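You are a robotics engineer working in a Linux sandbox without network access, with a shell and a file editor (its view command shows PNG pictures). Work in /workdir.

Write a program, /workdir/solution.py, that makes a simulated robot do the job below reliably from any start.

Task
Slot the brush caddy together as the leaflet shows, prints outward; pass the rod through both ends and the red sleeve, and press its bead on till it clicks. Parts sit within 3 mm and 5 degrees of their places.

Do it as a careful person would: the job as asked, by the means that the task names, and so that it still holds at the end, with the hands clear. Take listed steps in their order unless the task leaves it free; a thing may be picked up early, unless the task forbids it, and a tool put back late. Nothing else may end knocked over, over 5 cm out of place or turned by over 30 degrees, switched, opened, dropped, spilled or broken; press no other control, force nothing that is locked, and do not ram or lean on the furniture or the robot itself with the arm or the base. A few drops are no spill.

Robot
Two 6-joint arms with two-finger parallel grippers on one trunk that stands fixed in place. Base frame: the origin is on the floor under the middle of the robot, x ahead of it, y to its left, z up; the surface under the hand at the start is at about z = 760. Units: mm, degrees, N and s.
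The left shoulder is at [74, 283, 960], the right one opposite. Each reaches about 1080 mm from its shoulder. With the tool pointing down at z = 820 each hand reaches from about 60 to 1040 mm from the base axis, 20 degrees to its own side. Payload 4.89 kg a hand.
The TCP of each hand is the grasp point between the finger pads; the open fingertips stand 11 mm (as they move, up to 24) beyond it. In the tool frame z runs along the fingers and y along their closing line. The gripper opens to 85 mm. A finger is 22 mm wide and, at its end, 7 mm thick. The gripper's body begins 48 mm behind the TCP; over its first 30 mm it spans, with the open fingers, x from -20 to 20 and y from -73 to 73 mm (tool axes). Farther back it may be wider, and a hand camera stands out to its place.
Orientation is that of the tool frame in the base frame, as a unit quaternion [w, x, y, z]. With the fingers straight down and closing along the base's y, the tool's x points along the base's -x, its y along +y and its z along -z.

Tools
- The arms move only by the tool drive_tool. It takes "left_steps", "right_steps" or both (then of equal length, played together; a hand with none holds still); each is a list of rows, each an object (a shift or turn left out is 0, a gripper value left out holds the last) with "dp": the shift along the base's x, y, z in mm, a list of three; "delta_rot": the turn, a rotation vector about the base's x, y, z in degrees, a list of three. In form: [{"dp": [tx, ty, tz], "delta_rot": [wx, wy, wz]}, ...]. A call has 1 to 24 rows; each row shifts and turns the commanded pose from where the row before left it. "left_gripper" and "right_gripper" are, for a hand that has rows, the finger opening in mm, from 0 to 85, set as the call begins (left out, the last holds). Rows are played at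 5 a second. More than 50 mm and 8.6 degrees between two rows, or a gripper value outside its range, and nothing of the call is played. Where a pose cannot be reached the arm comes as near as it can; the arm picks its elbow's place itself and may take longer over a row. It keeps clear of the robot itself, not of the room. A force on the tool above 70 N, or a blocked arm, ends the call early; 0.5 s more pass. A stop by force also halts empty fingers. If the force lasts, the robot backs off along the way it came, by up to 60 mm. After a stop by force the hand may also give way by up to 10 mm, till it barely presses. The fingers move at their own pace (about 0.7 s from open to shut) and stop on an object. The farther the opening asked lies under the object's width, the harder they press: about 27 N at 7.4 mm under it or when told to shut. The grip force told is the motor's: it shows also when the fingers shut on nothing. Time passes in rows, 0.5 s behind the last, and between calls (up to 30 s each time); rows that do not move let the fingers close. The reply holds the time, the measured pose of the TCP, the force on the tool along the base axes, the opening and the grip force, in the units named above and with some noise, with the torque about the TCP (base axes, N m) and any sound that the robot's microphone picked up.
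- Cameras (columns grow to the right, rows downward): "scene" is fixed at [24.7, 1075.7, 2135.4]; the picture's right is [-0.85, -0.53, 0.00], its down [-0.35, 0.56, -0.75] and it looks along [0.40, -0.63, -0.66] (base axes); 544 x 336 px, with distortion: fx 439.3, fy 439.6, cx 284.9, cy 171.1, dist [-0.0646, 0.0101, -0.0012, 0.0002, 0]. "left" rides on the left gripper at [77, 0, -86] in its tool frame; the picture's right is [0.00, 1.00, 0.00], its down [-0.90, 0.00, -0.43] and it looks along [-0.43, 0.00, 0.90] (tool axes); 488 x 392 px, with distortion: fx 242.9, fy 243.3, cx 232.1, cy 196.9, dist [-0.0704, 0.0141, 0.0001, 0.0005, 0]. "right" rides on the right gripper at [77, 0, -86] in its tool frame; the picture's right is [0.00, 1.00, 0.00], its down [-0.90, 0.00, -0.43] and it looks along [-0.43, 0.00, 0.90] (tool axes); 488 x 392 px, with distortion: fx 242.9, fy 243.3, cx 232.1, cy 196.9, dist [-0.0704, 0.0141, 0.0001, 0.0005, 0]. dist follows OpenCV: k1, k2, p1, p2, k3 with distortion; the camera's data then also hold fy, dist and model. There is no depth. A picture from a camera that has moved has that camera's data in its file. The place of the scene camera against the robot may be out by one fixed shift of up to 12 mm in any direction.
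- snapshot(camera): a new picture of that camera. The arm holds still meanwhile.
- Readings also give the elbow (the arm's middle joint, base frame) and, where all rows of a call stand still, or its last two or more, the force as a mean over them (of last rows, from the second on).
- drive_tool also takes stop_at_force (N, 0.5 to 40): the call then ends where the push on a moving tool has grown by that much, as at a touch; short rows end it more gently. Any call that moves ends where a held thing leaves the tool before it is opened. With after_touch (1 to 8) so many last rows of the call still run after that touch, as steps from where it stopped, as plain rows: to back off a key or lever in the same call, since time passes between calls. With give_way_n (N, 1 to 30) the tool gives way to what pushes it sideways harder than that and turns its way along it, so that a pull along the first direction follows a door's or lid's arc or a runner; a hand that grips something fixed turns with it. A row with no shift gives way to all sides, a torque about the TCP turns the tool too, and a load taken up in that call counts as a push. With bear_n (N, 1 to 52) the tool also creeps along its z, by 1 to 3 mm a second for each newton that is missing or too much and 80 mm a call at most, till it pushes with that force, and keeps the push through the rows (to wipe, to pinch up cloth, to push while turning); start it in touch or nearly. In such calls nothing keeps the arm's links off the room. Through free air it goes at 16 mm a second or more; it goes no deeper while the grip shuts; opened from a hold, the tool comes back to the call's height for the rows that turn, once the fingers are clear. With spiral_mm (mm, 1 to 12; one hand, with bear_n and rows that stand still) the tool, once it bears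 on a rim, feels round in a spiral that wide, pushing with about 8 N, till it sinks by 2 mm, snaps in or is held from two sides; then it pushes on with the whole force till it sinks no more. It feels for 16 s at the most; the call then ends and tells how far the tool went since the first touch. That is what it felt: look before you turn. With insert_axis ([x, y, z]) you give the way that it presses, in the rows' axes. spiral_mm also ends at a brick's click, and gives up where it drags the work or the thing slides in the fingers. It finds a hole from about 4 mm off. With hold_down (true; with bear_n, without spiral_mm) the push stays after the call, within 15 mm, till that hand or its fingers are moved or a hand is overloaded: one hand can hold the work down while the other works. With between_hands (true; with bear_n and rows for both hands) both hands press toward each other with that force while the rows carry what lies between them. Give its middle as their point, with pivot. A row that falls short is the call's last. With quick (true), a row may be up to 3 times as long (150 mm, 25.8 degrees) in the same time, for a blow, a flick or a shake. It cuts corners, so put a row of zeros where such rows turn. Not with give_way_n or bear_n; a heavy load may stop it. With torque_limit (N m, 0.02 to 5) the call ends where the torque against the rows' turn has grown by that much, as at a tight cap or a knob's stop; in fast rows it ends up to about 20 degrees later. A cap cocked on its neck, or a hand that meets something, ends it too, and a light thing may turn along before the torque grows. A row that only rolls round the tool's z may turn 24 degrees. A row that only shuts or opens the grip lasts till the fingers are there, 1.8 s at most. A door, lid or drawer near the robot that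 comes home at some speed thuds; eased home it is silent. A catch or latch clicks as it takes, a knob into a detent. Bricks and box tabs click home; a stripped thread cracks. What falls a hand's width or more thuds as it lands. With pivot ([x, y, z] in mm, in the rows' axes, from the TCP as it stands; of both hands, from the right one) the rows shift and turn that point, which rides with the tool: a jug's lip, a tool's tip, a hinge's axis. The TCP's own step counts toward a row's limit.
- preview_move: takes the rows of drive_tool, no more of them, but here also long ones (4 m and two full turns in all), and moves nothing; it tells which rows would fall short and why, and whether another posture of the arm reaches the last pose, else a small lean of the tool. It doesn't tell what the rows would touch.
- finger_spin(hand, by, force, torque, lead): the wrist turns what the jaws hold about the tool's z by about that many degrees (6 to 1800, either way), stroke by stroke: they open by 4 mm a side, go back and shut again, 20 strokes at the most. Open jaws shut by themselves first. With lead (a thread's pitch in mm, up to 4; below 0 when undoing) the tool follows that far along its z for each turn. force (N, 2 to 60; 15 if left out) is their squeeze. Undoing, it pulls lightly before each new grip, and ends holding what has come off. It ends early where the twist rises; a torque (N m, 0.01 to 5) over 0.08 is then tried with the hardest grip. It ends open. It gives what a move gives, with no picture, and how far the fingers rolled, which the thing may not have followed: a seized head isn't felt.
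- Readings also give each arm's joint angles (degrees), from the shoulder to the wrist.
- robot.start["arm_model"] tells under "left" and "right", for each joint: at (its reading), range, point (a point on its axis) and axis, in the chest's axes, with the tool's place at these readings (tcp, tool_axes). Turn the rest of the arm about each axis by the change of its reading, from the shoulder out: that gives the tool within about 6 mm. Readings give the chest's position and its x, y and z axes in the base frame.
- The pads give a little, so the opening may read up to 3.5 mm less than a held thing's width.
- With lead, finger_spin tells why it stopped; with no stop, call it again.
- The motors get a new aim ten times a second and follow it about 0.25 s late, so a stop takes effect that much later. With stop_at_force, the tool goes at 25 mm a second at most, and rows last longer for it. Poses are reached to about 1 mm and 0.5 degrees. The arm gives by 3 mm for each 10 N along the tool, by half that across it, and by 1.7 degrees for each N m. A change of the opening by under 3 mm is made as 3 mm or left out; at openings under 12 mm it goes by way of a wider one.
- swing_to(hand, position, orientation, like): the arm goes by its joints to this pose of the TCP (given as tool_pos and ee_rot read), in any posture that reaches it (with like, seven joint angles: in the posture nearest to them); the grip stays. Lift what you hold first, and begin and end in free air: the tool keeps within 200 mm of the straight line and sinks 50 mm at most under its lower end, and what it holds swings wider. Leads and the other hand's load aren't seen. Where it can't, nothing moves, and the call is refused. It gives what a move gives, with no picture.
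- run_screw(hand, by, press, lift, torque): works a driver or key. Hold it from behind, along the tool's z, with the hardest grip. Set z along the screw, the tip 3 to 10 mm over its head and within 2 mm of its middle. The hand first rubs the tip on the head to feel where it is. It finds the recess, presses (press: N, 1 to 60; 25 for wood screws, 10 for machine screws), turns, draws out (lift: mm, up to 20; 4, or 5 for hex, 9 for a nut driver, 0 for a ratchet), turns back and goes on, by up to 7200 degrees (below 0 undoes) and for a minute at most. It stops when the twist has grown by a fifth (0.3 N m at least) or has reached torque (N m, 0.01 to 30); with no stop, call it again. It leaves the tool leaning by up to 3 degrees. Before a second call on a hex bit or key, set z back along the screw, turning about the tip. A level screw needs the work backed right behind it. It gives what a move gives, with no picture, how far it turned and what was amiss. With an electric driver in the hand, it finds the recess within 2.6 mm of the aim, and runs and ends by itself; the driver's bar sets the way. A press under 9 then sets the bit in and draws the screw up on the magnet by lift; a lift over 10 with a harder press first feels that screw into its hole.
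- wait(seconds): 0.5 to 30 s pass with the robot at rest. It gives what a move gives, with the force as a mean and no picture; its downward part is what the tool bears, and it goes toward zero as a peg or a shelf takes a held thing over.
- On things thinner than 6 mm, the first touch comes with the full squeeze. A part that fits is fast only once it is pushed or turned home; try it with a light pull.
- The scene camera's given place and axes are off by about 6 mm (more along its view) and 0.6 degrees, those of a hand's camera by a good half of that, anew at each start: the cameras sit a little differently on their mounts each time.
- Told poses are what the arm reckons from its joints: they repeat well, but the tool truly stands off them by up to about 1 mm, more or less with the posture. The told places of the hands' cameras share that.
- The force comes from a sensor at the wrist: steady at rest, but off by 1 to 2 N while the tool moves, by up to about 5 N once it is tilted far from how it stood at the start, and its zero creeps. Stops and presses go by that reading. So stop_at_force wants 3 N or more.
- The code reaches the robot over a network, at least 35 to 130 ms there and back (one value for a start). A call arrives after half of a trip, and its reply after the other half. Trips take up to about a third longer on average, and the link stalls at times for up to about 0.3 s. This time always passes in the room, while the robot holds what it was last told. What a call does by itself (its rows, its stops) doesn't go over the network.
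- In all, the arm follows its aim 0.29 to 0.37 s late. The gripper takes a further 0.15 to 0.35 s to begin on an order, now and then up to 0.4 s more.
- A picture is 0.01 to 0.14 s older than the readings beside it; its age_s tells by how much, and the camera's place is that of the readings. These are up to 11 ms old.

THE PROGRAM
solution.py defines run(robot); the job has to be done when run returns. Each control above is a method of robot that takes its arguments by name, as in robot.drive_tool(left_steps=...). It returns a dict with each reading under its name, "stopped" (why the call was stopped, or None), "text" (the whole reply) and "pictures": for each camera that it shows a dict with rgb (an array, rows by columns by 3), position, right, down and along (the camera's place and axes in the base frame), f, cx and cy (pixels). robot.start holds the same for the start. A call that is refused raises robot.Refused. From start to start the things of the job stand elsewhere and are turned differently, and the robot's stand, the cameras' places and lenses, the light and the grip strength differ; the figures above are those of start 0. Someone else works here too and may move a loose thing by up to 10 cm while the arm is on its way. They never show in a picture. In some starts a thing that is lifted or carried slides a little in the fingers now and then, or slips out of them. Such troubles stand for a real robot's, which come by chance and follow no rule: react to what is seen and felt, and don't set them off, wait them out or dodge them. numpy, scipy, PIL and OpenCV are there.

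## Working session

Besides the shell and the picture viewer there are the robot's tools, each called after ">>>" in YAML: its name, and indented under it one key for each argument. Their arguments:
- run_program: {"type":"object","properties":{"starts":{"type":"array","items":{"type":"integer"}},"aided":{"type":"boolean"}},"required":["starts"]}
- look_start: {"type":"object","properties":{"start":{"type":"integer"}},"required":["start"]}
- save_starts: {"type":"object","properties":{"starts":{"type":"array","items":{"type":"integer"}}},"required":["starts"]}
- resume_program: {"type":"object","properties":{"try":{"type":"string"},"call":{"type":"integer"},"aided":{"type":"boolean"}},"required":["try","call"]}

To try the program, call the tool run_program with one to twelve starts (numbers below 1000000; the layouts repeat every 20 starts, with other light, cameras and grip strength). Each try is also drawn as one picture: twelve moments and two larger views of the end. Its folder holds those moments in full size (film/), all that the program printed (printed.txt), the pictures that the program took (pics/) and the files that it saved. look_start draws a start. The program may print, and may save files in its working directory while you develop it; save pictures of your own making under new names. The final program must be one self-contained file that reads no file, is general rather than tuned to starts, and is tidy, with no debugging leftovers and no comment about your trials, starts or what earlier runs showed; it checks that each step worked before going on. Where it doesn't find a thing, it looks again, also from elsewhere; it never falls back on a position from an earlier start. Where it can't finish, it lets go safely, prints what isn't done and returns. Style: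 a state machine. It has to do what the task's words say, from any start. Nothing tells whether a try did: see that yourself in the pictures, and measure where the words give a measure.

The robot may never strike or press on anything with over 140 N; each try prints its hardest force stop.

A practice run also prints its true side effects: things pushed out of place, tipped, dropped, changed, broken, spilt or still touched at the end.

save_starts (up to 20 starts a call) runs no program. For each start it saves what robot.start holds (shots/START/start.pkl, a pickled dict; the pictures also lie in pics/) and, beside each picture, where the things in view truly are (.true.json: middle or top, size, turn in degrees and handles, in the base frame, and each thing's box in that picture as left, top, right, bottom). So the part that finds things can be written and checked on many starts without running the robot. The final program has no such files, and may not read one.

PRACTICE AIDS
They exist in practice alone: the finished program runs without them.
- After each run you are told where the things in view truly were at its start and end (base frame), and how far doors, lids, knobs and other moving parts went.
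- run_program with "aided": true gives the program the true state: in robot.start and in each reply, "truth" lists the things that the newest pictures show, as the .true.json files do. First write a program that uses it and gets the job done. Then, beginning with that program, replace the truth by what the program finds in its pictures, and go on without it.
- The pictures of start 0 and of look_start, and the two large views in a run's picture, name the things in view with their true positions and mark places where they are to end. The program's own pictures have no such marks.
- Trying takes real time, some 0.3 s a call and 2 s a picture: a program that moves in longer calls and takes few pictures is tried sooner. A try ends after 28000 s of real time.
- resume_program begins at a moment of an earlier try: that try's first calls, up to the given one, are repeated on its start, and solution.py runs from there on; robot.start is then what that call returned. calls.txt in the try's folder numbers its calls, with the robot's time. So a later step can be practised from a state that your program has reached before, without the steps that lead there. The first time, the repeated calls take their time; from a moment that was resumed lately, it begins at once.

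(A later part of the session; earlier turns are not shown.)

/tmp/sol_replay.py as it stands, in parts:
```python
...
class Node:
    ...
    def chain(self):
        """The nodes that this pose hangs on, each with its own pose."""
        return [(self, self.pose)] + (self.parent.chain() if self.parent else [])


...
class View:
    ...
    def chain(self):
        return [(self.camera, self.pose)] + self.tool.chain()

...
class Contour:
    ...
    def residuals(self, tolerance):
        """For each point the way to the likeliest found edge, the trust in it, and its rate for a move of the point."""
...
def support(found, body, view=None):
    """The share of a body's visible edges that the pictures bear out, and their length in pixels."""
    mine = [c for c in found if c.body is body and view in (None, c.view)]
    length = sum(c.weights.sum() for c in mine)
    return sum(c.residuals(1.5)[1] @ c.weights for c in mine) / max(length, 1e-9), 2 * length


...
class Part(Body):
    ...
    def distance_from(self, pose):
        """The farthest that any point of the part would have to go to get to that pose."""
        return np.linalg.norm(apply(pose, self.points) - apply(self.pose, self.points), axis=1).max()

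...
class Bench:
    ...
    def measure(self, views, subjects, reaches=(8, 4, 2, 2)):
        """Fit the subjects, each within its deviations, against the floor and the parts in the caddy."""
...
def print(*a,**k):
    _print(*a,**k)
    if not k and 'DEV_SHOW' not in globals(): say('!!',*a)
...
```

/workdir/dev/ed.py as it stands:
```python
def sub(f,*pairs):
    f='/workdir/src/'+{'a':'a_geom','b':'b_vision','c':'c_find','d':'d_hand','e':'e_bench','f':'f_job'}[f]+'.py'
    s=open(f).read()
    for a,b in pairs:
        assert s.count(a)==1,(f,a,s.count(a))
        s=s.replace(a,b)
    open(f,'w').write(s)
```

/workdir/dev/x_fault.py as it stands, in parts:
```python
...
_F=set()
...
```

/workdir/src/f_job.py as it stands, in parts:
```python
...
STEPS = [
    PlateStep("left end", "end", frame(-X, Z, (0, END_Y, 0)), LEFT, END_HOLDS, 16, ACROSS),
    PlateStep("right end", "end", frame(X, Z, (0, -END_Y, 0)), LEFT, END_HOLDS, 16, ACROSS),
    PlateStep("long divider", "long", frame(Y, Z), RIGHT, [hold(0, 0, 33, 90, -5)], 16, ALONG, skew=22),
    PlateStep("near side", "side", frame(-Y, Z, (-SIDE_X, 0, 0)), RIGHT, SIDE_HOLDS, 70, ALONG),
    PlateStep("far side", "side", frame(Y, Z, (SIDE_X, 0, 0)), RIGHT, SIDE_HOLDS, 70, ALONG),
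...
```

```bash
cd /workdir && cat > /tmp/e1.py <<'E'
from ed import sub
sub('b',('''    return sum(c.residuals(1.5)[1] @ c.weights for c in mine) / max(length, 1e-9), 2 * length
''','''    return sum(c.residuals(1.5)[1] @ c.weights for c in mine) / max(length, 1e-9), 2 * length


def match(found, body):
    """The share of a body's edges that are borne out, drawn toward a half where little of it is in sight."""
    share, length = support(found, body)
    return (share * length + 5) / (length + 10)
'''))
sub('e',('''        An edge out of sight counts as half borne out. A part that cannot be made out is lost."""
        start, best, best_share = part.local, part.local, 0.0
''','''        The farther off that pose lies, the better it has to match. A part that cannot be made out is lost."""
        start, expected = part.local, part.pose
        best, best_share, needed = start, 0.0, 1.0
'''),
('''            share, length = support(self.measure(views, {part: deviations}), part)
            share = (share * length + 5) / (length + 10)
            if share > best_share + 0.02:
                best, best_share = part.local, share
            if attempt and best_share > 0.68:
                break
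        part.local = best
        if best_share < 0.5:
''','''            share = match(self.measure(views, {part: deviations}), part)
            if share > best_share + 0.02:
                best, best_share, needed = part.local, share, 0.5 + 0.015 * part.distance_from(expected)
            if attempt and best_share > max(0.68, needed):
                break
        part.local = best
        if best_share < needed:
'''))
sub('f',('''            self.parts = [part for part in self.parts if part is not setback.part]
            self.done = {step: part for step, part in self.done.items() if part is not setback.part}
''','''            self.forget(setback.part)
'''),
('''    @property
    def dither(self):''','''    def forget(self, lost):
        self.parts = [part for part in self.parts if part is not lost]
        self.done = {step: part for step, part in self.done.items() if part is not lost}

    @property
    def dither(self):'''),
('''            finder = Finder(''','''            seen = self.measure(views, {}, (4, 2))
            for part in [part for part in self.parts if part.parent is self.caddy and match(seen, part) < 0.4]:
                print(f"The {part.kind} is no longer in its place.")
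                self.forget(part)
            finder = Finder('''),
('''        if support(self.measure([watch], {}), self.floor)[0] < 0.4:''','''        if match(self.measure([watch], {}), self.floor) < 0.4:'''),
('''        if support(self.measure(list(chain(*views.values())), freedom, (16, 8, 4, 2)), self.floor)[0] < 0.5:''','''        if match(self.measure(list(chain(*views.values())), freedom, (16, 8, 4, 2)), self.floor) < 0.5:'''),
('''or support(found, part)[0] < 0.35:''','''or match(found, part) < 0.35:'''))
E
PYTHONPATH=dev python /tmp/e1.py
cat > /tmp/pre.py <<'E'
_F.update((a,b) for a in('pick','line_up_plate','hold_sleeve','thread_rod','offer_bead') for b in [s.name for s in STEPS])
_mm=Bench.measure
def _m2(s,views,subj,*a):
    f=_mm(s,views,subj,*a)
    if len(views)>8: print(' '.join('%s %.2f/%d'%(p.kind,*support(f,p)) for p in s.parts if p.parent is s.caddy))
    return f
Bench.measure=_m2
_show=DEV_SHOW
def DEV_SHOW(*a): pass
class Finder:
    def __init__(s,*a): raise SystemExit
E
grep "^\[search" runs/025*/log.txt; OMP_NUM_THREADS=1 python dev/replay.py 025_start41 from=232 pre=/tmp/pre.py | cut -c1-200; for n in $(grep "^\[search" runs/025_start42/log.txt | sed 's/.*#\([0-9]*\).*/\1/' | tail -6); do OMP_NUM_THREADS=1 python dev/replay.py 025_start42 from=$n pre=/tmp/pre.py | grep -v "^\[\|END\|fall short" | cut -c1-200; done
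```

```text
runs/025_start41/log.txt:[search] left end #39 t=50 cpu=3
runs/025_start41/log.txt:[search] long divider #232 t=391 cpu=87
runs/025_start42/log.txt:[search] left end #39 t=54 cpu=3
runs/025_start42/log.txt:[search] left end #179 t=295 cpu=67
runs/025_start42/log.txt:[search] long divider #336 t=568 cpu=109
runs/025_start42/log.txt:[search] near side #437 t=738 cpu=137
runs/025_start42/log.txt:[search] left short divider #567 t=966 cpu=169
runs/025_start42/log.txt:[search] sleeve #743 t=1287 cpu=219
runs/025_start42/log.txt:[search] rod #834 t=1439 cpu=236
runs/025_start42/log.txt:[search] bead #930 t=1608 cpu=267
[search] long divider #232 t=0 cpu=1
   M1 #287  | floor 0.63/5996
end 0.18/3946 end 0.67/4114
The end is no longer in its place.
END #287 t=468 cpu=6
   M1 #391  | floor 0.87/6310
end 0.78/3987 end 0.75/4102
   M1 #492  | floor 0.86/5550
end 0.77/3959 end 0.75/4033 long 0.79/3232
   M1 #621  | floor 0.84/4872
end 0.77/3221 side 0.89/3538 end 0.79/3232 long 0.81/2936 side 0.88/5140
   M1 #794  | floor 0.84/4789
end 0.77/3141 side 0.88/3223 short 0.84/1308 short 0.82/1292 end 0.78/3184 long 0.79/2201 side 0.87/4903 short 0.78/1385
   M1 #866  | floor 0.88/2436
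   M1 #983  | floor 0.84/4639
end 0.78/2904 side 0.87/2741 short 0.84/1015 short 0.81/993 end 0.78/3025 long 0.71/1712 side 0.87/4693 short 0.79/1073 sleeve 0.86/2640 rod 0.82/618
```

```bash
cd /workdir && wc -l src/*.py && cat dev/build.py && OMP_NUM_THREADS=1 timeout 500 python dev/mock.py 520 -80 VERB=0 2>&1 | tail -20
```

```text
  386 src/a_geom.py
  204 src/b_vision.py
  317 src/c_find.py
  185 src/d_hand.py
  200 src/e_bench.py
  540 src/f_job.py
 1832 total
import sys,glob,pickle,base64,zlib,os
# [EXTRA=file] build.py [final | dev [RUN CALL [ENTRY]]]
def source(): return ''.join(open(f).read() for f in sorted(glob.glob('/workdir/src/*.py')))
def dev(state='',call=0,entry='',extra=''):
    return source()+'\nDEV_STATE=%r\nDEV_CALL=%d\nDEV_ENTRY=%r\nDEV_EXTRA=%r\n'%(state,call,entry,extra)+open('/workdir/dev/hook.py').read()+extra
if __name__=='__main__':
    a=sys.argv[1:]; extra=open(os.environ['EXTRA']).read() if os.environ.get('EXTRA') else ''
    if a and a[0]=='final': s=source()
    elif len(a)>1:
        d=glob.glob('/workdir/runs/%s*'%a[1])[0]; st=(pickle.load(open(d+'/states.pkl','rb')) if os.path.exists(d+'/states.pkl') else pickle.load(open(d+'/rec.pkl','rb'))['states'])[int(a[2])]
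        s=dev(base64.b64encode(zlib.compress(st)).decode(),int(a[2]),a[3] if len(a)>3 else '',extra)
    else: s=dev(extra=extra)
    compile(s,'solution.py','exec'); open('/workdir/solution.py','w').write(s); print(len(s.splitlines()),'lines')
     grip left 6.0 [  0.   0.  -0. -90.] [ 15. 362.  46.]
     no view right (60, 30, 230) 18
     no view right (40, 30, 230) -9
     no view right (90, 30, 230) 7
     no view right (110, 30, 230) 15
     grip left 6.0 [-38.   0.   0. -90.] [ 70. 369.  51.]
     no view right (60, 30, 230) -11
     no view right (40, 30, 230) -22
     no view right (90, 30, 230) 14
     no view right (60, 30, 230) -14
     no view right (40, 30, 230) -22
     no view right (90, 30, 230) 10
     grip left 22 [-25.   0.   0. -90.] [ -48. -225.   23.]
     grip right 10 [30.  0. -0. 90.] [-101. -285.   24.]
     grip left 22 [  0.   0.  -0. -90.] [-55. 205.  34.]
     no view right (10, 45, 200) 14
     no view right (20, 35, 220) 15
     no view right (10, 40, 250) 0
     no view right (10, 40, 300) 16
The caddy is together.
```

```bash
cd /workdir && cat src/f_job.py
```

```text
# ---------------------------------------------------------------------------------------------------------------------
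# The leaflet's steps, in the caddy's frame

class State(Enum):
    FIND_FLOOR = auto()
    CALIBRATE = auto()
    SEARCH = auto()
    FIND_HOLE = auto()
    CHOOSE = auto()
    PICK = auto()
    HAND_OVER = auto()
    PUT_BACK = auto()
    LINE_UP_PLATE = auto()
    INSERT_PLATE = auto()
    CHECK_PLATE = auto()
    PRESS_PLATE = auto()
    HOLD_SLEEVE = auto()
    THREAD_ROD = auto()
    PUSH_ROD = auto()
    CHECK_ROD = auto()
    OFFER_BEAD = auto()
    PRESS_BEAD = auto()
    CENTRE_HANDLE = auto()
    INSPECT = auto()
    LEAVE = auto()
    END = auto()


def hold(x, y, z, yaw, tilt=0.0, depth=0.0):
    """The fingertips' pose, from the origin of a part's place."""
    return shift(x, y, z) @ attitude(yaw, tilt) @ shift(z=depth)


class Step:
    """A part's place, the side of the hand that puts it there and that hand's holds, the best first.

    The job goes on with the state when_held once the part is in a hand, and with when_in once it is in the caddy.
    """

    def __init__(self, name, kind, place, side, holds, width, when_held, when_in=None):
        self.name, self.kind, self.place, self.side, self.holds = name, kind, place, side, holds
        self.width, self.when_held, self.when_in = width, when_held, when_in

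    def grasps(self, hand):
        """The tool's poses in the part's frame. The other hand takes the holds in mirror image."""
        mirror = np.diag([1, hand.side * self.side, 1, 1])
        origin = inverse(self.place) @ shift(*self.place[:3, 3])
        return [origin @ mirror @ pose @ mirror @ shift(z=-fingertip(self.width)) for pose in self.holds]


class PlateStep(Step):
    """A plate is lined up at the height hover over its place, watched from the stations, and let go at the height
    let_go. skew is the turn with which it comes down between parts that leave it little room."""

    def __init__(self, name, kind, place, side, holds, hover, stations, let_go=0.0, skew=0.0):
        super().__init__(name, kind, place, side, holds, PLY, State.LINE_UP_PLATE, State.CHECK_PLATE)
        self.hover, self.stations, self.let_go, self.skew = hover, stations, let_go, skew


LEFT, RIGHT = 1, -1
ACROSS = [(60, 30, 230), (40, 30, 230), (90, 30, 230), (110, 30, 230)]
ALONG = [(30, 30, 240), (50, 30, 240)]
FROM_ABOVE = (80, 0, 280)
END_HOLDS = [hold(0, 0, 108, 0)]
SIDE_HOLDS = [hold(0, 0, z, 90) for z in (36, 50)]
OUTER_SHORT_HOLDS = [hold(-14, 0, 44, 0, 38)]
KNOB_Y = END_Y + PLY / 2 + 0.5 + KNOB_HALF

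SLEEVE = Step("sleeve", "sleeve", shift(z=HANDLE_Z) @ turn(x=-90), LEFT,
              [hold(0, 30, 0, -90, 25, 12.5), hold(0, 30, 0, -90, 25, 5), hold(0, 21, 0, -90, 0, 7)],
              22, State.HOLD_SLEEVE)
ROD = Step("rod", "rod", shift(0, -KNOB_Y, HANDLE_Z) @ turn(x=-90), RIGHT,
           [hold(0, 70, 0, 90, 30, 13), hold(0, 70, 0, 90, 15, 4.5)], 10, State.THREAD_ROD, State.PUSH_ROD)
BEAD = Step("bead", "bead", shift(0, KNOB_Y, HANDLE_Z) @ turn(z=180) @ turn(x=-90), LEFT,
            [hold(0, 3, 0, -90, tilt, 2.2) for tilt in (0, 25, 45)], 22, State.OFFER_BEAD)
STEPS = [
    PlateStep("left end", "end", frame(-X, Z, (0, END_Y, 0)), LEFT, END_HOLDS, 16, ACROSS),
    PlateStep("right end", "end", frame(X, Z, (0, -END_Y, 0)), LEFT, END_HOLDS, 16, ACROSS),
    PlateStep("long divider", "long", frame(Y, Z), RIGHT, [hold(0, 0, 33, 90, -5)], 16, ALONG, skew=22),
    PlateStep("near side", "side", frame(-Y, Z, (-SIDE_X, 0, 0)), RIGHT, SIDE_HOLDS, 70, ALONG),
    PlateStep("far side", "side", frame(Y, Z, (SIDE_X, 0, 0)), RIGHT, SIDE_HOLDS, 70, ALONG),
    PlateStep("left short divider", "short", frame(X, Z, (0, DIVIDER_Y, 0)), LEFT, OUTER_SHORT_HOLDS, 70, ACROSS, 10),
    PlateStep("middle short divider", "short", frame(X, Z), LEFT, [hold(-22, 0, 34, 0)], 70, ACROSS),
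    PlateStep("right short divider", "short", frame(X, Z, (0, -DIVIDER_Y, 0)), LEFT, OUTER_SHORT_HOLDS, 70, ACROSS, 10),
    SLEEVE, ROD, BEAD,
]

# Where a plate that lies flat is taken by its edges: x, y, the closing line's angle from x, and the width there
EDGE_HOLDS = {"end": [(0, 88, 0, 71)], "long": [(x, 28, 90, 56) for x in (-62, 62)],
              "side": [(x, 32, 90, 64) for x in (-55, 55)], "short": [(x, 28, 90, 56) for x in (-24, 24)]}

LOOKOUTS = [(480, 170, 1120), (620, 170, 1180), (380, 170, 1120), (520, 380, 1200)]
ALL_ROUND = [(0, -25), (0, 20), (80, 15), (135, 5), (-70, 10)]
SWINGS = [0, 30, -30, 60, -60]
DITHER = [(0, 0), (0, 0), (0.8, 0.8), (-0.8, -0.8), (0.8, -0.8), (-0.8, 0.8)]


def lean(tool):
    return np.linalg.norm(lean_and_yaw(tool)[:3])


def within_range(tool):
    return lean(tool) < 60 and abs(lean_and_yaw(tool)[3]) < 168


def awkwardness(hand, tool):
    return lean(tool) + 0.1 * abs(lean_and_yaw(tool)[3] + 30 * hand.side)


def hands_apart(gap, other, other_gap):
    """The distance between a hand and another one at that pose in its tool frame."""
    points = apply(other, hand_surface(round(other_gap)))
    return min(Body(shape, pose).distance(points).min() for shape, pose in hand_shapes(gap))


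def edge_grasps(plate):
    """Grasps, each with its width, that come at a face of the plate and take it by two edges."""
    for depth, (x, y, angle, width), face, spin in product((8, 4), EDGE_HOLDS[plate.kind], (0, 180), (-90, 90)):
        yield shift(x, y) @ turn(z=angle + spin) @ turn(y=face) @ shift(z=depth - fingertip(width)), width


def face_grasps(plate):
    """Grasps, each with its width, that come at any edge of the plate and take it by its faces."""
    shape = plate.shape
    half = shape.high - shape.middle
    for across, angle, slant, spin in product((0, -0.55, 0.55), range(0, 360, 90), (0, -35, 35), (0, 180)):
        inward, sideways = turn(z=angle)[:3, :2].T
        tips = shape.middle - inward * (half - 20) + sideways * across * half
        if shape.distance(tips - 8 * inward) < -2.9:
            yield shift(*tips) @ turn(z=angle + slant) @ frame(Y, Z) @ turn(z=spin) @ shift(z=-fingertip(PLY)), PLY


# ---------------------------------------------------------------------------------------------------------------------
# The state machine. Each state is the method of its name and returns the next one. After a setback the job goes on
# from CHOOSE, which takes up the first step that is not done at the point where it stands.

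class Job(Bench):
    def __init__(self, robot):
        super().__init__(robot)
        self.robot = robot
        self.done, self.setbacks = {}, Counter()
        self.step, self.part, self.hand = STEPS[0], None, self.left
        self.pressed = False

    def work(self, state=State.FIND_FLOOR):
        while state is not State.END:
            try:
                state = getattr(self, state.name.lower())()
            except (Setback, self.robot.Refused) as setback:
                print(f"Setback in {state.name} ({self.step.name}): {setback}")
                state = self.after_setback(state, setback)
        undone = [step.name for step in STEPS if step not in self.done]
        print("Not done: " + ", ".join(undone) if undone else "The caddy is together.")

    def after_setback(self, state, setback):
        if isinstance(setback, Lost):
            self.forget(setback.part)
        self.setbacks[self.step] += 1
        if state is State.LEAVE:
            return State.END
        if self.setbacks[self.step] >= len(DITHER):
            return State.LEAVE
        if isinstance(setback, FloorLost) and not self.done:
            return State.FIND_FLOOR
        return state if state in (State.FIND_FLOOR, State.CALIBRATE) else State.CHOOSE

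    def forget(self, lost):
        self.parts = [part for part in self.parts if part is not lost]
        self.done = {step: part for step, part in self.done.items() if part is not lost}

    @property
    def dither(self):
        """A small offset that differs with each new try at a step."""
        return DITHER[self.setbacks[self.step]]

    def placed(self, step, x=0.0, y=0.0, z=0.0):
        """The step's place in the base frame, with an offset along the caddy's axes."""
        return self.caddy.pose @ shift(x, y, z) @ step.place

    def make_room(self, hand, target):
        """Send the other hand aside, unless it is holding the sleeve for the rod."""
        if hand.partner.load not in self.done.values():
            self.park(hand.partner, far=any(hand.side * (p - self.at())[1] < -100 for p in (target, hand.position)))

    def survey(self, hand, y, swing=0.0):
        """Views from all round of the stretch of the board at y."""
        target = self.at(0, y, 10)
        self.make_room(hand, target)
        return list(filter(None, (self.try_look(hand, target, yaw + swing, tilt, 340) for yaw, tilt in ALL_ROUND)))

    # Finding the work

    def find_floor(self):
        for x, y, z in LOOKOUTS:
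            for hand in self.hands:
                raised = shift(z=max(0.0, z - hand.aim[2, 3])) @ hand.aim
                hand.move(raised, shift(x, hand.side * y, raised[2, 3]) @ attitude(0, -10))
            for hand in self.hands:
                pose = floor_pose(hand.look())
                if pose is not None:
                    self.caddy.put(pose)
                    return State.CALIBRATE
        raise Setback("the caddy's floor is not to be seen")

    def calibrate(self):
        """Find the floor exactly, how each camera sits on its hand, and how it renders colours."""
        views = {hand: self.survey(hand, 0) for hand in (self.right, self.left)}
        if min(map(len, views.values())) < 2:
            raise Setback("the floor cannot be seen from enough sides")
        freedom = {self.caddy: [5, 5, 5, 0.3, 0.3, 3], **{hand.camera: MOUNT_ERROR for hand in self.hands}}
        if match(self.measure(list(chain(*views.values())), freedom, (16, 8, 4, 2)), self.floor) < 0.5:
            raise FloorLost("the floor is not where it seemed to be")
        for hand in self.hands:
            hand.camera.floor_tint = floor_tint(views[hand], self.floor)
        return State.CHOOSE

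    def search(self):
        """Look over the whole board for the parts whose place is not known, if need be again from other sides."""
        first = not self.parts
        for swing, least_share in ((0, 0.6), (-35, 0.5)):
            views = []
            for hand, y in ((self.left, 0), (self.left, 250), (self.right, -250)):
                views += self.survey(hand.partner if hand.load else hand, y, swing)
            seen = self.measure(views, {}, (4, 2))
            for part in [part for part in self.parts if part.parent is self.caddy and match(seen, part) < 0.4]:
                print(f"The {part.kind} is no longer in its place.")
                self.forget(part)
            finder = Finder(views, self.caddy.pose, [self.floor] + self.parts, self.racks)
            found = [part for part in (finder.find(kind, least_share) for kind in self.missing) if part]
            self.parts += found
            if first:
                self.racks += [rack for part in found for rack in part.racks(self.board_top)]
            if not self.missing:
                return State.CHOOSE
        print("Not found: " + ", ".join(self.missing))
        return State.LEAVE

    def find_hole(self):
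        """Look closely, from all sides, at a bead that is off its rack, to tell which way its hole points."""
        bead, others = self.part, self.others(self.part)
        self.make_room(self.left, bead.middle)
        views = list(filter(None, (self.try_look(self.left, bead.middle, yaw, 25, 180) for yaw in (-80, 0, 80, 160))))
        if views:
            trials = [Part("bead", bead.pose @ way) for way in (np.eye(4), toward_hole(views, bead, others))]
            bead.put(max(trials, key=lambda trial: fit_loose(views, trial, others, self.board_top)).pose)
            self.locate(views, bead, play(bead, 3))
        return State.PICK

    # Fetching a part

    def choose(self):
        for hand in self.hands:
            if hand.load and hand.load not in self.parts:
                self.hand = hand
                return State.PUT_BACK
        if self.missing:
            return State.SEARCH
        self.step = step = next((step for step in STEPS if step not in self.done), None) or BEAD
        if step in self.done:
            return State.INSPECT
        free = [part for part in self.parts if part.kind == step.kind and part not in self.done.values()]
        self.part = min(free, key=lambda part: (part.parent is None, len(part.racks(self.board_top)), part.middle[0]))
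        if self.part.parent is None:
            return State.FIND_HOLE if step is BEAD and not self.part.racks(self.board_top) else State.PICK
        if self.part.parent is self.caddy:
            return step.when_in
        self.hand = self.left if self.left.load is self.part else self.right
        if min(max(difference(inverse(self.part.relative), grasp)) for grasp in step.grasps(self.hand)) < 14:
            return step.when_held
        if self.part.is_plate:
            return State.HAND_OVER
        raise Lost(self.part, "has slid too far in the fingers")

    def ways_to_take(self):
        """Hands with a turn of the part's frame, a grasp in that frame and the width there, the best first. A plate
        that cannot be taken as it is to be held is taken in any other way."""
        part, step = self.part, self.step
        own = self.left if step.side == LEFT else self.right
        hands = [own] + [own.partner] * part.is_plate
        groups = [(hand, [(symmetry, grasp, step.width) for symmetry in part.symmetries()])
                  for hand in hands for grasp in step.grasps(hand)]
        groups += [(hand, [(np.eye(4), *way) for way in chain(edge_grasps(part), face_grasps(part))])
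                   for hand in hands if part.is_plate]
        for hand, ways in groups:
            tools = [part.pose @ symmetry @ grasp for symmetry, grasp, _ in ways]
            costs = [awkwardness(hand, tool) + self.setbacks[step] * RNG.uniform(0, 3) for tool in tools]
            yield from ((hand, *ways[i]) for i in np.argsort(np.round(costs), kind="stable") if within_range(tools[i]))

    def pick(self):
        part, pose = self.part, self.part.pose
        for hand, symmetry, grasp, width in list(self.ways_to_take()):
            part.put(pose @ symmetry)
            self.make_room(hand, part.middle)
            if self.try_grip(hand, part, grasp, width):
                hand.move_by((RACK_HEIGHT + MARGIN + 1) * way_out(hand.aim), stride=12.0)
                return State.CHOOSE
        raise Lost(part, "lies where the fingers cannot get at it")

    def hand_over(self):
        """Pass a plate to the other hand, which takes it as it is to be held or else, to pass it back, by its edges.
        Both hands lean inward, well above the work."""
        giver, taker, plate = self.hand, self.hand.partner, self.part
        self.park(taker)
        held = plate.relative
        ways = [(symmetry, grasp, PLY) for symmetry in plate.symmetries() for grasp in self.step.grasps(taker)]
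        by_edges = [(np.eye(4), *way) for way in edge_grasps(plate)]
        for swing, (symmetry, grasp, width) in chain(product(SWINGS, ways), product(SWINGS, by_edges)):
            taking = held @ symmetry @ grasp
            if abs(taking[2, 2]) > 0.6 or hands_apart(giver.gap, taking, min(width + 20, 85)) < 4:
                continue
            both = frame(unit(taking[:3, 2] - Z), unit(taking[:3, 2] + Z), taking[:3, 3])
            meeting = shift(*self.at(-40, 0, 300)) @ turn(z=swing) @ frame(giver.side * Y, -Z) @ inverse(both)
            plate.put(giver.tool.pose @ held @ symmetry, giver.tool)
            if (taker.reaches(meeting @ taking) and self.try_travel(giver, meeting)
                    and self.try_grip(taker, plate, grasp, width)):
                giver.loosen()
                giver.move_by(-60 * giver.aim[:3, 2])
                self.park(giver)
                return State.CHOOSE
        raise Lost(plate, "cannot be passed on")

    def put_back(self):
        self.set_down(self.hand)
        return State.CHOOSE

    # Plates

    def watch_plate(self):
        target = self.placed(self.step, z=self.step.hover + 15)[:3, 3]
        return self.look_at(self.hand.partner, target, self.step.stations)

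    def line_up_plate(self):
        step, plate, hand = self.step, self.part, self.hand
        if plate.distance_from(self.placed(step, z=step.hover)) > 10:
            self.make_room(hand, self.at())
            self.travel(hand, self.placed(step, z=step.hover + 8) @ turn(y=step.skew) @ inverse(plate.relative))
        watch = self.watch_plate()
        if match(self.measure([watch], {}), self.floor) < 0.4:
            raise FloorLost("the floor is no longer where it was")
        self.settle(hand, watch, PLATE_IN_HAND, shift(*self.dither, step.hover) @ step.place)
        return State.INSERT_PLATE

    def insert_plate(self):
        step, hand = self.step, self.hand
        with hand.venture():
            if hand.feel(-(step.hover - step.let_go + 1) * Z, 7) > 3.5:
                raise Setback("it does not go in")
        hand.unload(self.caddy).put(self.placed(step), self.caddy)
        hand.set_gap(15)
        hand.move_by(60 * Z)
        self.pressed = False
        return State.CHECK_PLATE

    def check_plate(self):
        step, plate = self.step, self.part
        views = [self.hand.look(), self.watch_plate()]
        if step.kind == "short":
            views += filter(None, [self.try_look(self.hand, plate.middle, *FROM_ABOVE)])
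        self.locate(views, plate, play(plate, 3))
        offset = plate.middle - apply(self.placed(step), plate.shape.middle)
        if offset[2] < 2.2 and np.linalg.norm(offset) < 3.5 and difference(plate.pose, self.placed(step))[1] < 4:
            plate.put(self.placed(step), self.caddy)
            self.done[step] = plate
            return State.CHOOSE
        if not self.pressed and np.linalg.norm(offset[:2]) < 5:
            return State.PRESS_PLATE
        plate.put(plate.pose)
        raise Setback("it does not sit right")

    def press_plate(self):
        """Press a plate that stands proud home with the shut fingers."""
        step, plate, hand = self.step, self.part, self.hand
        self.pressed = True
        top = apply(plate.pose, plate.points)[:, 2].max()
        holding = self.placed(step) @ step.grasps(hand)[0]
        rise = top + 15 - apply(holding, fingertip(0) * Z)[2]
        self.travel(hand, shift(z=rise) @ holding, gap=0)
        start = hand.aim
        hand.feel(-(rise - step.let_go) * Z, 10)
        hand.move(shift(z=30) @ start)
        plate.put(self.placed(step), self.caddy)
        return State.CHECK_PLATE

    # The handle

    def hold_sleeve(self):
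        """Hold the sleeve between the ends, in line with their holes."""
        sleeve, hand = self.part, self.left
        self.make_room(hand, self.at())
        self.travel(hand, self.placed(SLEEVE, z=36) @ inverse(sleeve.relative))
        watch = self.look_at(self.right, self.at(0, -20, HANDLE_Z), [(25, 35, 230)])
        self.settle(hand, watch, ROUND_IN_HAND, shift(y=self.dither[0], z=36) @ SLEEVE.place)
        with hand.venture():
            if hand.feel(-36 * Z, 4) > 2:
                raise Setback("it does not go between the ends")
        self.settle(hand, self.right.look(), SLEEVE_BETWEEN_ENDS, SLEEVE.place)
        self.done[SLEEVE] = sleeve
        return State.CHOOSE

    def align_sleeve(self, views):
        sleeve = self.done[SLEEVE]
        self.locate(views, sleeve, SLEEVE_BETWEEN_ENDS)
        if sleeve.distance_from(self.placed(SLEEVE)) > 1.5:
            self.left.nudge(self.placed(SLEEVE))

    def thread_rod(self):
        """Pass the rod through the right end and into the sleeve, as far as the fingers on it allow."""
        rod, hand = self.part, self.right
        outside = KNOB_HALF - ROD_TIP - 6
        if rod.distance_from(self.placed(ROD, y=outside)) > 10:
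            self.travel(hand, self.placed(ROD, y=outside - 25) @ inverse(rod.relative))
        self.align_sleeve([hand.look(), self.left.look()])
        self.settle(hand, self.left.look(), ROUND_IN_HAND, shift(self.dither[0], outside, self.dither[1]) @ ROD.place)
        with hand.venture():
            if hand.feel(30 * self.along, 4, stride=1.5) > 2 or hand.feel(70 * self.along, 6, stride=4.0) > 2:
                raise Setback("it does not go in")
        hand.unload(self.caddy)
        hand.loosen()
        hand.move_by(50 * Z)
        return State.PUSH_ROD

    def push_head(self, rod):
        """Push the rod's head to its place with the side of the right hand's shut fingers, and leave them there."""
        hand, behind = self.right, (0, 0, -KNOB_HALF - PAD_HALF_WIDTH)
        pushing = self.caddy.pose @ attitude(90) @ shift(z=-8)
        self.travel(hand, shift(*apply(rod.pose, behind) - 6 * self.along - self.at()) @ pushing, gap=0)
        way = self.along @ (apply(self.placed(ROD), behind) - hand.position)
        if hand.feel(way * self.along, 4, 5, 6, stride=2.5) > 1.8:
            hand.move_by(-15 * self.along)
            raise Setback("the rod does not go home")
        rod.put(self.placed(ROD), self.caddy)

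    def push_rod(self):
        rod, hand = self.part, self.right
        views = [self.left.look(), self.look_at(hand, self.at(0, -130, HANDLE_Z), [(20, 20, 230)])]
        self.locate(views, rod, ROD_IN_ONE_END)
        if difference(rod.pose, self.placed(ROD))[1] > 5:
            raise Setback("it hangs askew")
        if self.left.load:
            self.align_sleeve(views)
        self.push_head(rod)
        hand.move_by(-15 * self.along)
        if self.left.load:
            self.left.unload().put(self.placed(SLEEVE), self.caddy)
            self.left.loosen()
            self.left.move_by(50 * Z)
        return State.CHECK_ROD

    def check_rod(self):
        rod, sleeve = self.part, self.done[SLEEVE]
        views = [self.look_at(hand, self.at(0, 90 * hand.side, HANDLE_Z), [(20, 35, 220)]) for hand in self.hands]
        for step, part, deviations in ((ROD, rod, ROD_IN_BOTH_ENDS), (SLEEVE, sleeve, play(sleeve, 1))):
            self.locate(views, part, deviations)
            if difference(part.pose, self.placed(step))[0] > 5:
                raise Setback(f"the {part.kind} is not in its place")
        self.done[ROD] = rod
        return State.CHOOSE

    def offer_bead(self):
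        """Line the bead up with the rod's tip, and back the rod's head."""
        bead, rod, hand = self.part, self.done[ROD], self.left
        self.travel(hand, self.placed(BEAD, y=26) @ inverse(bead.relative))
        watch = self.look_at(self.right, self.at(0, 90, HANDLE_Z), [(10, 45, 200), (20, 35, 220)])
        self.measure([hand.look(), watch], {rod: ROD_IN_BOTH_ENDS})
        x, _, z = apply(rod.relative, ROD_TIP * Z) - BEAD.place[:3, 3]
        self.settle(hand, watch, ROUND_IN_HAND, shift(x + self.dither[0], 14, z + self.dither[1]) @ BEAD.place)
        self.push_head(rod)
        return State.PRESS_BEAD

    def press_bead(self):
        """Slide the bead onto the tip and press till it clicks, while the right hand stands its ground."""
        hand, backing, along = self.left, self.right, self.along
        stand, idle = backing.position, hand.force
        with hand.venture():
            if hand.feel(-12 * along, 3, 4, stride=1.0) > 4:
                raise Setback("it does not go onto the tip")
        for _ in range(40):
            force = hand.force - idle
            if force @ along > 32:
                break
            give = 0.1 * (force - along * (force @ along))
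            regain = 0.7 * along * (along @ (stand - backing.position))
            if "snap" in hand.drive_with_partner(shift(*give - 0.7 * along) @ hand.aim, shift(*regain) @ backing.aim):
                self.done[BEAD] = self.part
                break
        hand.drive_with_partner(hand.tool.local, shift(*-0.5 * along) @ backing.tool.local)
        backing.move_by(-15 * along)
        return State.CENTRE_HANDLE

    def centre_handle(self):
        """Bring the bead, and the rod with it, to its place, so that neither end is left leaning. Then let go."""
        hand = self.left
        hand.feel(self.along * (self.along @ (self.placed(BEAD)[:3, 3] - self.part.middle)), 4, stride=0.7)
        hand.unload(self.caddy)
        hand.loosen()
        hand.move_by(15 * self.along)
        if BEAD not in self.done:
            print("The bead did not click.")
            return State.LEAVE
        return State.INSPECT

    # The end

    def inspect(self):
        views = [self.look_at(hand, self.at(0, 50 * hand.side, 90), [station])
                 for station in ((10, 40, 250), (70, 25, 270)) for hand in self.hands]
        freedom = {part: ROD_IN_BOTH_ENDS if part.kind == "rod" else play(part, 2) for part in self.parts}
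        found = self.measure(views, freedom, (5, 3, 2))
        for step, part in list(self.done.items()):
            away = np.linalg.norm(part.middle - apply(self.placed(step), part.shape.middle))
            if away > 3 or difference(part.pose, self.placed(step))[1] > 5 or match(found, part) < 0.35:
                print(f"The {step.name} seems to be out of its place ({away:.1f} mm).")
                del self.done[step]
        return State.LEAVE

    def set_down(self, hand):
        """Take the load back to where it came from if it can be, lower it till it touches, and let go."""
        on_rod = hand.load.kind == "sleeve" and any(p.kind == "rod" and p.parent is self.caddy for p in self.parts)
        if not on_rod:
            with suppress(Setback):
                self.make_room(hand, hand.taken_at[:3, 3])
                self.try_travel(hand, shift(z=APPROACH) @ hand.taken_at)
                hand.feel((self.at(z=TABLE_LEVEL)[2] - hand.position[2]) * Z, 4, stride=4.0)
        if hand.load:
            hand.unload()
            hand.loosen()
            hand.move_by(APPROACH * way_out(hand.aim))

    def leave(self):
        for hand in (self.right, self.left):
            if hand.load:
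                self.set_down(hand)
        if self.parts:
            for hand in self.hands:
                self.park(hand)
        return State.END


def run(robot):
    Job(robot).work()
```

```bash
cd /workdir && cat src/e_bench.py src/d_hand.py
```

```text
# ---------------------------------------------------------------------------------------------------------------------
# The work place: what is known to stand where, and moving, measuring and gripping among it

# Standard deviations of poses: three shifts and three turns, in the thing's own axes
TOOL_ERROR = [0.5, 0.5, 0.5, 0.1, 0.1, 0.1]
MOUNT_ERROR = [4, 4, 4, 0.6, 0.6, 0.6]
CADDY_PLAY = [0.3, 0.3, 0.1, 0.05, 0.05, 0.1]
SEATED_PLAY = [0.3, 0.3, 0.3, 0.4, 0.4, 0.2]
PLATE_IN_HAND = [3, 3, 0.3, 0.4, 0.4, 3]
ROUND_IN_HAND = [0.3, 2, 3, 3, 0.5, 0]
SLEEVE_BETWEEN_ENDS = [0.2, 1, 0.1, 1, 0.2, 0]
ROD_IN_ONE_END = [0.7, 0.7, 3, 0.7, 0.7, 0]
ROD_IN_BOTH_ENDS = [0.4, 0.4, 2, 0.2, 0.2, 0]

RACK_HEIGHT, PART_HEIGHT = 28.0, 160.0
APPROACH, MARGIN = 50.0, 12.0
NEAR_PARKING, FAR_PARKING = [(-20, 300, 260), (-100, 300, 260)], [(40, 400, 400), (-40, 400, 340), (-120, 380, 300)]


def play(part, deviation):
    """The same deviation for every shift and turn that shows on the part."""
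    return [deviation] * 5 + [deviation * part.is_plate]


class Bench:
    def __init__(self, robot):
        self.hands = self.left, self.right = Hand(robot, "left", 1), Hand(robot, "right", -1)
        self.left.partner, self.right.partner = self.right, self.left
        self.caddy = Node(np.eye(4))
        self.floor = Part("floor", shift(z=BOARD_LEVEL / 2), self.caddy)
        self.board = Body(BOARD, shift(z=(BOARD_LEVEL + TABLE_LEVEL) / 2), self.caddy)
        self.parts, self.racks = [], []

    def at(self, x=0.0, y=0.0, z=0.0):
        return apply(self.caddy.pose, [x, y, z])

    @property
    def along(self):
        return self.caddy.pose[:3, 1]

    @property
    def board_top(self):
        return self.at(z=BOARD_LEVEL)[2]

    @property
    def missing(self):
        return list((KIT - Counter(part.kind for part in self.parts)).elements())

    def others(self, *bodies):
        return [body for body in self.parts + self.racks if body not in bodies]

    def clearance(self, hand, poses, gap=None, ignored=None):
        """The least distance, up to 24 mm, from all known things of the hand and its load at these poses.
        With a gap it is that of the empty hand opened so far."""
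        surface = hand.surface() if gap is None else hand_surface(round(gap))
        points = np.vstack([apply(pose, surface) for pose in poses])
        least = min(24.0, points[:, 2].min() - self.at(z=TABLE_LEVEL)[2])
        for body in [self.floor, self.board] + self.others(hand.load, ignored) + hand.partner.bodies():
            local = apply(inverse(body.pose), points)
            near = ((local > body.shape.low - least) & (local < body.shape.high + least)).all(1)
            least = body.shape.distance(local[near]).min(initial=least)
        return least

    def route(self, hand, goal, detour):
        """The corners of the lowest clear way to the goal, up, across and down, or None. A detour draws it toward
        the robot. While a part is missing the way stays above the height that any part can have."""
        surface, start = hand.surface(), hand.aim
        ground = self.board_top + (PART_HEIGHT if self.missing else RACK_HEIGHT)
        for level in min(start[2, 3], goal[2, 3]) + np.arange(0, 320, 15.0):
            a, b = (shift(z=max(0.0, level - pose[2, 3])) @ pose for pose in (start, goal))
            bends = [shift(x=min(a[0, 3], b[0, 3]) - detour - pose[0, 3]) @ pose for pose in (a, b) if detour]
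            corners = [a, *bends, b]
            across = [a] + [pose for leg in zip(corners, corners[1:]) for pose in path(*leg, 12.0, 6.0)]
            lowest = min(apply(pose, surface)[:, 2].min() for pose in across)
            if lowest > ground + MARGIN and self.clearance(hand, across) >= MARGIN:
                least = min(self.clearance(hand, [start]) - 1, 2.0), 1.0
                legs = path(start, a, 8.0), path(b, goal, 8.0)
                return corners if all(self.clearance(hand, leg) >= room for leg, room in zip(legs, least)) else None
        return None

    def try_travel(self, hand, goal, gap=None, beyond=()):
        """Go to the goal and have the fingers at that gap there, if the way is clear and it and the poses beyond
        it are in reach. Near things the hand comes down by feel."""
        if gap is not None:
            hand.set_gap(min(gap, hand.gap))
        routes = (self.route(hand, goal, detour) for detour in (0, 150))
        corners = next((corners for corners in routes if corners and hand.reaches(*corners, goal, *beyond)), None)
        if corners is None:
            return False
        drop = corners[-1][2, 3] - goal[2, 3]
        if drop > 1 and self.clearance(hand, [goal]) < 20:
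            hand.move(*corners)
            with hand.venture():
                if hand.feel(-drop * Z, 10, stride=5.0) > 3:
                    raise Setback(f"the {hand.name} hand met something on its way down")
        else:
            hand.move(*corners, goal)
        hand.aim = shift(*0.4 * (hand.position - hand.aim[:3, 3])) @ hand.aim
        if gap is not None:
            hand.set_gap(gap)
        return True

    def travel(self, hand, goal, gap=None):
        if not self.try_travel(hand, goal, gap):
            raise Setback(f"the {hand.name} hand has no clear way")

    def park(self, hand, far=False):
        places = FAR_PARKING if far else NEAR_PARKING + FAR_PARKING
        goals = [shift(*self.at(x, hand.side * y, z)) @ attitude() for x, y, z in places]
        parked = any(difference(hand.aim, goal)[0] < 20 for goal in goals)
        if not parked and not any(self.try_travel(hand, goal) for goal in goals):
            raise Setback(f"the {hand.name} hand cannot get out of the way")

    def try_look(self, hand, target, yaw, tilt, distance):
        """A view of the target from that station, or None."""
        goal, gap = hand.eye_pose(target, yaw, tilt, distance), None if hand.load else 85
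        return hand.look() if self.clearance(hand, [goal], gap) > 20 and self.try_travel(hand, goal, gap) else None

    def look_at(self, hand, target, stations):
        """A view of the target from the first of the stations (yaw, tilt, distance) that the hand can take."""
        for extra, (yaw, tilt, distance) in product((0, 50, 100), stations):
            view = self.try_look(hand, target, yaw, tilt, distance + extra)
            if view:
                return view
        raise Setback(f"the {hand.name} hand has no place to look from")

    def measure(self, views, subjects, reaches=(8, 4, 2, 2)):
        """Fit the subjects, each within its deviations, against the floor and the parts in the caddy."""
        anchors = [part for part in self.parts if part.parent is self.caddy and part not in subjects]
        freedom = {**{view.tool: TOOL_ERROR for view in views}, **{part: SEATED_PLAY for part in anchors},
                   self.caddy: CADDY_PLAY, **subjects}
        bodies = [self.floor] + anchors + [node for node in subjects if isinstance(node, Part)]
        found = fit(views, bodies, freedom, self.others(*bodies), reaches)
        for node in [self.caddy, *subjects]:
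            node.commit()
        return found

    def locate(self, views, part, deviations):
        """Measure a part from where it is thought to be, and hunt about for a pose that matches its edges better.
        The farther off that pose lies, the better it has to match. A part that cannot be made out is lost."""
        start, expected = part.local, part.pose
        best, best_share, needed = start, 0.0, 1.0
        for attempt in range(16):
            if attempt:
                step = min(attempt - 1, 3) * np.multiply(deviations, RNG.normal(size=6))
                part.local = (best if attempt % 2 else start) @ shift(*step[:3]) @ turn(*step[3:])
                hunt(views, part, 2 * np.array(deviations), self.others(part))
            share = match(self.measure(views, {part: deviations}), part)
            if share > best_share + 0.02:
                best, best_share, needed = part.local, share, 0.5 + 0.015 * part.distance_from(expected)
            if attempt and best_share > max(0.68, needed):
                break
        part.local = best
        if best_share < needed:
            raise Lost(part, "is not to be seen where it should be")

    def settle(self, hand, watch, deviations, place):
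        """Measure the load, also in the other hand's view, and correct it till it is at that pose in the caddy."""
        for _ in range(5):
            self.locate([hand.look(), watch], hand.load, deviations)
            away = hand.load.distance_from(self.caddy.pose @ place)
            hand.nudge(self.caddy.pose @ place)
            if away < 3:
                return
            watch = hand.partner.look()
        raise Setback(f"the {hand.load.kind} does not come to rest where it should")

    def grip_opening(self, hand, part, goal, width):
        """The opening with which the hand can come in to the goal and shut on the part there, or None."""
        way_in = path(shift(*APPROACH * way_out(goal)) @ goal, goal, 8.0)
        if self.clearance(hand, [goal], width, part) > -1.5:
            for spare, room in ((20, 1.5), (10, 1.5), (4, 0.0)):
                if self.clearance(hand, way_in, min(width + spare, 85)) > room:
                    return min(width + spare, 85)
        return None

    def try_grip(self, hand, part, grasp, width):
        """Take the part with the tool at grasp in its frame, after a last look. False if the hand cannot get there."""
        goal = part.pose @ grasp
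        opening, out = self.grip_opening(hand, part, goal, width), APPROACH * way_out(goal)
        if opening is None or not self.try_travel(hand, shift(*out) @ goal, opening, beyond=[goal]):
            return False
        self.locate([hand.look()], part, play(part, 1))
        hand.move(shift(*out) @ part.pose @ grasp)
        with hand.venture():
            if hand.feel(-out, 6, stride=5.0) > 2:
                raise Lost(part, "has something in the fingers' way")
            if not hand.shut_on(width):
                hand.move_by(1.5 * unit(out))
                if not hand.shut_on(width):
                    raise Lost(part, "has not come between the fingers")
        hand.take(part)
        return True


def way_out(tool):
    """The most upward way between the fingers."""
    return unit(Z - tool[2, 1] * tool[:3, 1])


# ---------------------------------------------------------------------------------------------------------------------
# The arms

class Setback(Exception):
    """Something has not gone as planned."""


class FloorLost(Setback):
    """The caddy's floor is not where it was taken to be."""


class Lost(Setback):
    """What is known of a part's place no longer holds: it has to be found anew."""

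    def __init__(self, part, reason):
        super().__init__(f"the {part.kind} {reason}")
        self.part = part


def camera_pose(picture):
    axes = Rotation.from_matrix(np.column_stack([picture[name] for name in ("right", "down", "along")]))
    return shift(*picture["position"]) @ turn(*axes.as_rotvec(degrees=True))


class Hand:
    """One arm with its gripper and camera. tool is where it stands, aim where it was last told to go."""

    ROWS = 24

    def __init__(self, robot, name, side):
        self.robot, self.name, self.side = robot, name, side
        self.partner = self.load = self.taken_at = None
        self.read(robot.start)
        self.aim = self.tool.local.copy()
        self.told_mount = inverse(self.aim) @ camera_pose(robot.start["pictures"][name])
        self.camera = Camera(self.told_mount)

    def read(self, reply):
        w, *xyz = reply[f"{self.name}_ee_rot"]
        pose = shift(*reply[f"{self.name}_tool_pos"])
        pose[:3, :3] = Rotation.from_quat([*xyz, w]).as_matrix()
        self.tool = Node(pose)
        self.gap = reply[f"{self.name}_finger_gap"]
        self.force = np.array(reply[f"{self.name}_wrist_force"])
        if self.load:
            self.load.parent = self.tool

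    @property
    def position(self):
        return self.tool.local[:3, 3]

    def bodies(self, with_camera=True):
        return [Body(shape, pose, self.tool) for shape, pose in hand_shapes(self.gap, with_camera)]

    def surface(self):
        """Points all over the hand and its load, in the tool frame."""
        points = hand_surface(round(self.gap))
        return np.vstack([points, apply(self.load.relative, self.load.points)]) if self.load else points

    def look(self):
        picture = self.robot.snapshot(camera=self.name)["pictures"][self.name]
        self.tool.local[:3, :3] = camera_pose(picture)[:3, :3] @ self.told_mount[:3, :3].T
        return View(picture, self.tool, self.camera, self.bodies(with_camera=False) + self.partner.bodies())

    def eye_pose(self, target, yaw, tilt, distance):
        """The tool pose that puts the target in the middle of the picture. A yaw above 0 looks in from its side."""
        tool = attitude(-self.side * yaw, tilt)
        return shift(*target - apply(tool @ self.camera.pose, distance * Z)) @ tool

    def rows(self, poses):
        """Rows from the aim through the poses, in the tenths that the robot works in, and the pose where they end."""
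        rows, pose = [], self.aim
        for goal in poses:
            step, rotation = np.round(goal[:3, 3] - pose[:3, 3], 1), np.round(rotation_between(pose, goal), 1)
            rows.append({"dp": step.tolist(), "delta_rot": rotation.tolist()})
            pose = shift(*pose[:3, 3] + step) @ turn(*rotation) @ shift(*-pose[:3, 3]) @ pose
        return rows, pose

    def through(self, goals, stride, angle=8.0):
        poses = [self.aim]
        for goal in goals:
            poses += path(poses[-1], goal, stride, angle)
        return poses[1:]

    def reaches(self, *goals):
        rows = self.rows(self.through(goals, 300.0, 45.0))[0]
        return f"{self.name} hand would fall short" not in self.robot.preview_move(**{f"{self.name}_steps": rows})

    def drive(self, *goals, stride=30.0, **options):
        """Move through the goals. Returns why the move was stopped, or None."""
        poses = self.through(goals, stride)
        for first in range(0, len(poses), self.ROWS):
            rows, end = self.rows(poses[first:first + self.ROWS])
            reply = self.robot.drive_tool(**{f"{self.name}_steps": rows}, **options)
            self.take_in(reply, end)
            self.partner.check_load(reply)
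            if reply["stopped"]:
                return reply["stopped"]
        return None

    def drive_with_partner(self, goal, partner_goal):
        """One row for both hands. Returns the reply's text."""
        (rows, end), (partner_rows, partner_end) = self.rows([goal]), self.partner.rows([partner_goal])
        reply = self.robot.drive_tool(**{f"{self.name}_steps": rows, f"{self.partner.name}_steps": partner_rows})
        self.partner.take_in(reply, partner_end)
        self.take_in(reply, end)
        return reply["text"]

    def take_in(self, reply, end):
        """Bring the readings and the aim up to date after rows that were to end at that pose."""
        self.read(reply)
        if reply["stopped"] and "row's line" in reply["stopped"]:
            way = unit(end[:3, 3] - self.aim[:3, 3])
            end = shift(*way * (way @ (self.position - end[:3, 3]))) @ end
        elif reply["stopped"] or f"{self.name} hand out of reach" in reply["text"]:
            end = self.tool.local.copy()
        self.aim = end
        self.check_load(reply)

    def check_load(self, reply):
        if self.load and reply[f"{self.name}_finger_gap"] < 2:
            raise Lost(self.unload(), f"slipped out of the {self.name} hand")

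    def move(self, *goals, stride=30.0):
        stopped = self.drive(*goals, stride=stride)
        if stopped and "left the tool" in stopped:
            self.drive(self.aim)
        if stopped or max(difference(self.tool.local, goals[-1])) > 10:
            raise Setback(f"the {self.name} hand did not get there: {stopped or 'out of reach'}")

    def move_by(self, way, stride=15.0):
        self.move(shift(*way) @ self.aim, stride=stride)

    def feel(self, way, *forces, stride=2.0):
        """Go straight along the way, but stop at a touch of the first force; from a touch go on with the next one.
        Returns the distance that is left."""
        goal = shift(*way) @ self.aim
        for force in forces:
            if not self.drive(goal, stride=stride, stop_at_force=force):
                break
        return unit(way) @ (goal[:3, 3] - self.position)

    @contextmanager
    def venture(self):
        """For a straight move into a tight place: after a setback the hand backs out the way it came."""
        start = self.aim
        try:
            yield
        except Setback:
            self.drive(start, stride=8.0)
            raise

    def set_gap(self, gap):
        if abs(gap - self.gap) > 2:
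            self.drive(self.aim, **{f"{self.name}_gripper": gap})

    def shut_on(self, width):
        """Shut the fingers. If what they meet is not of that width, open them again and return False."""
        opening = self.gap
        self.set_gap(0)
        self.drive(self.aim)
        if abs(self.gap - width) <= max(3.5, width / 6):
            return True
        self.set_gap(min(opening, 85))
        return False

    def loosen(self):
        self.set_gap(min(self.gap + 18, 85))

    def take(self, part):
        if self.partner.load is part:
            self.partner.unload()
        part.put(part.pose, self.tool)
        self.load, self.taken_at = part, self.aim

    def unload(self, parent=None):
        part, self.load = self.load, None
        part.put(part.pose, parent)
        return part

    def nudge(self, goal):
        """Move so that the load comes from where it was measured to the goal."""
        self.move(goal @ inverse(self.load.pose) @ self.tool.local, stride=10.0)
```

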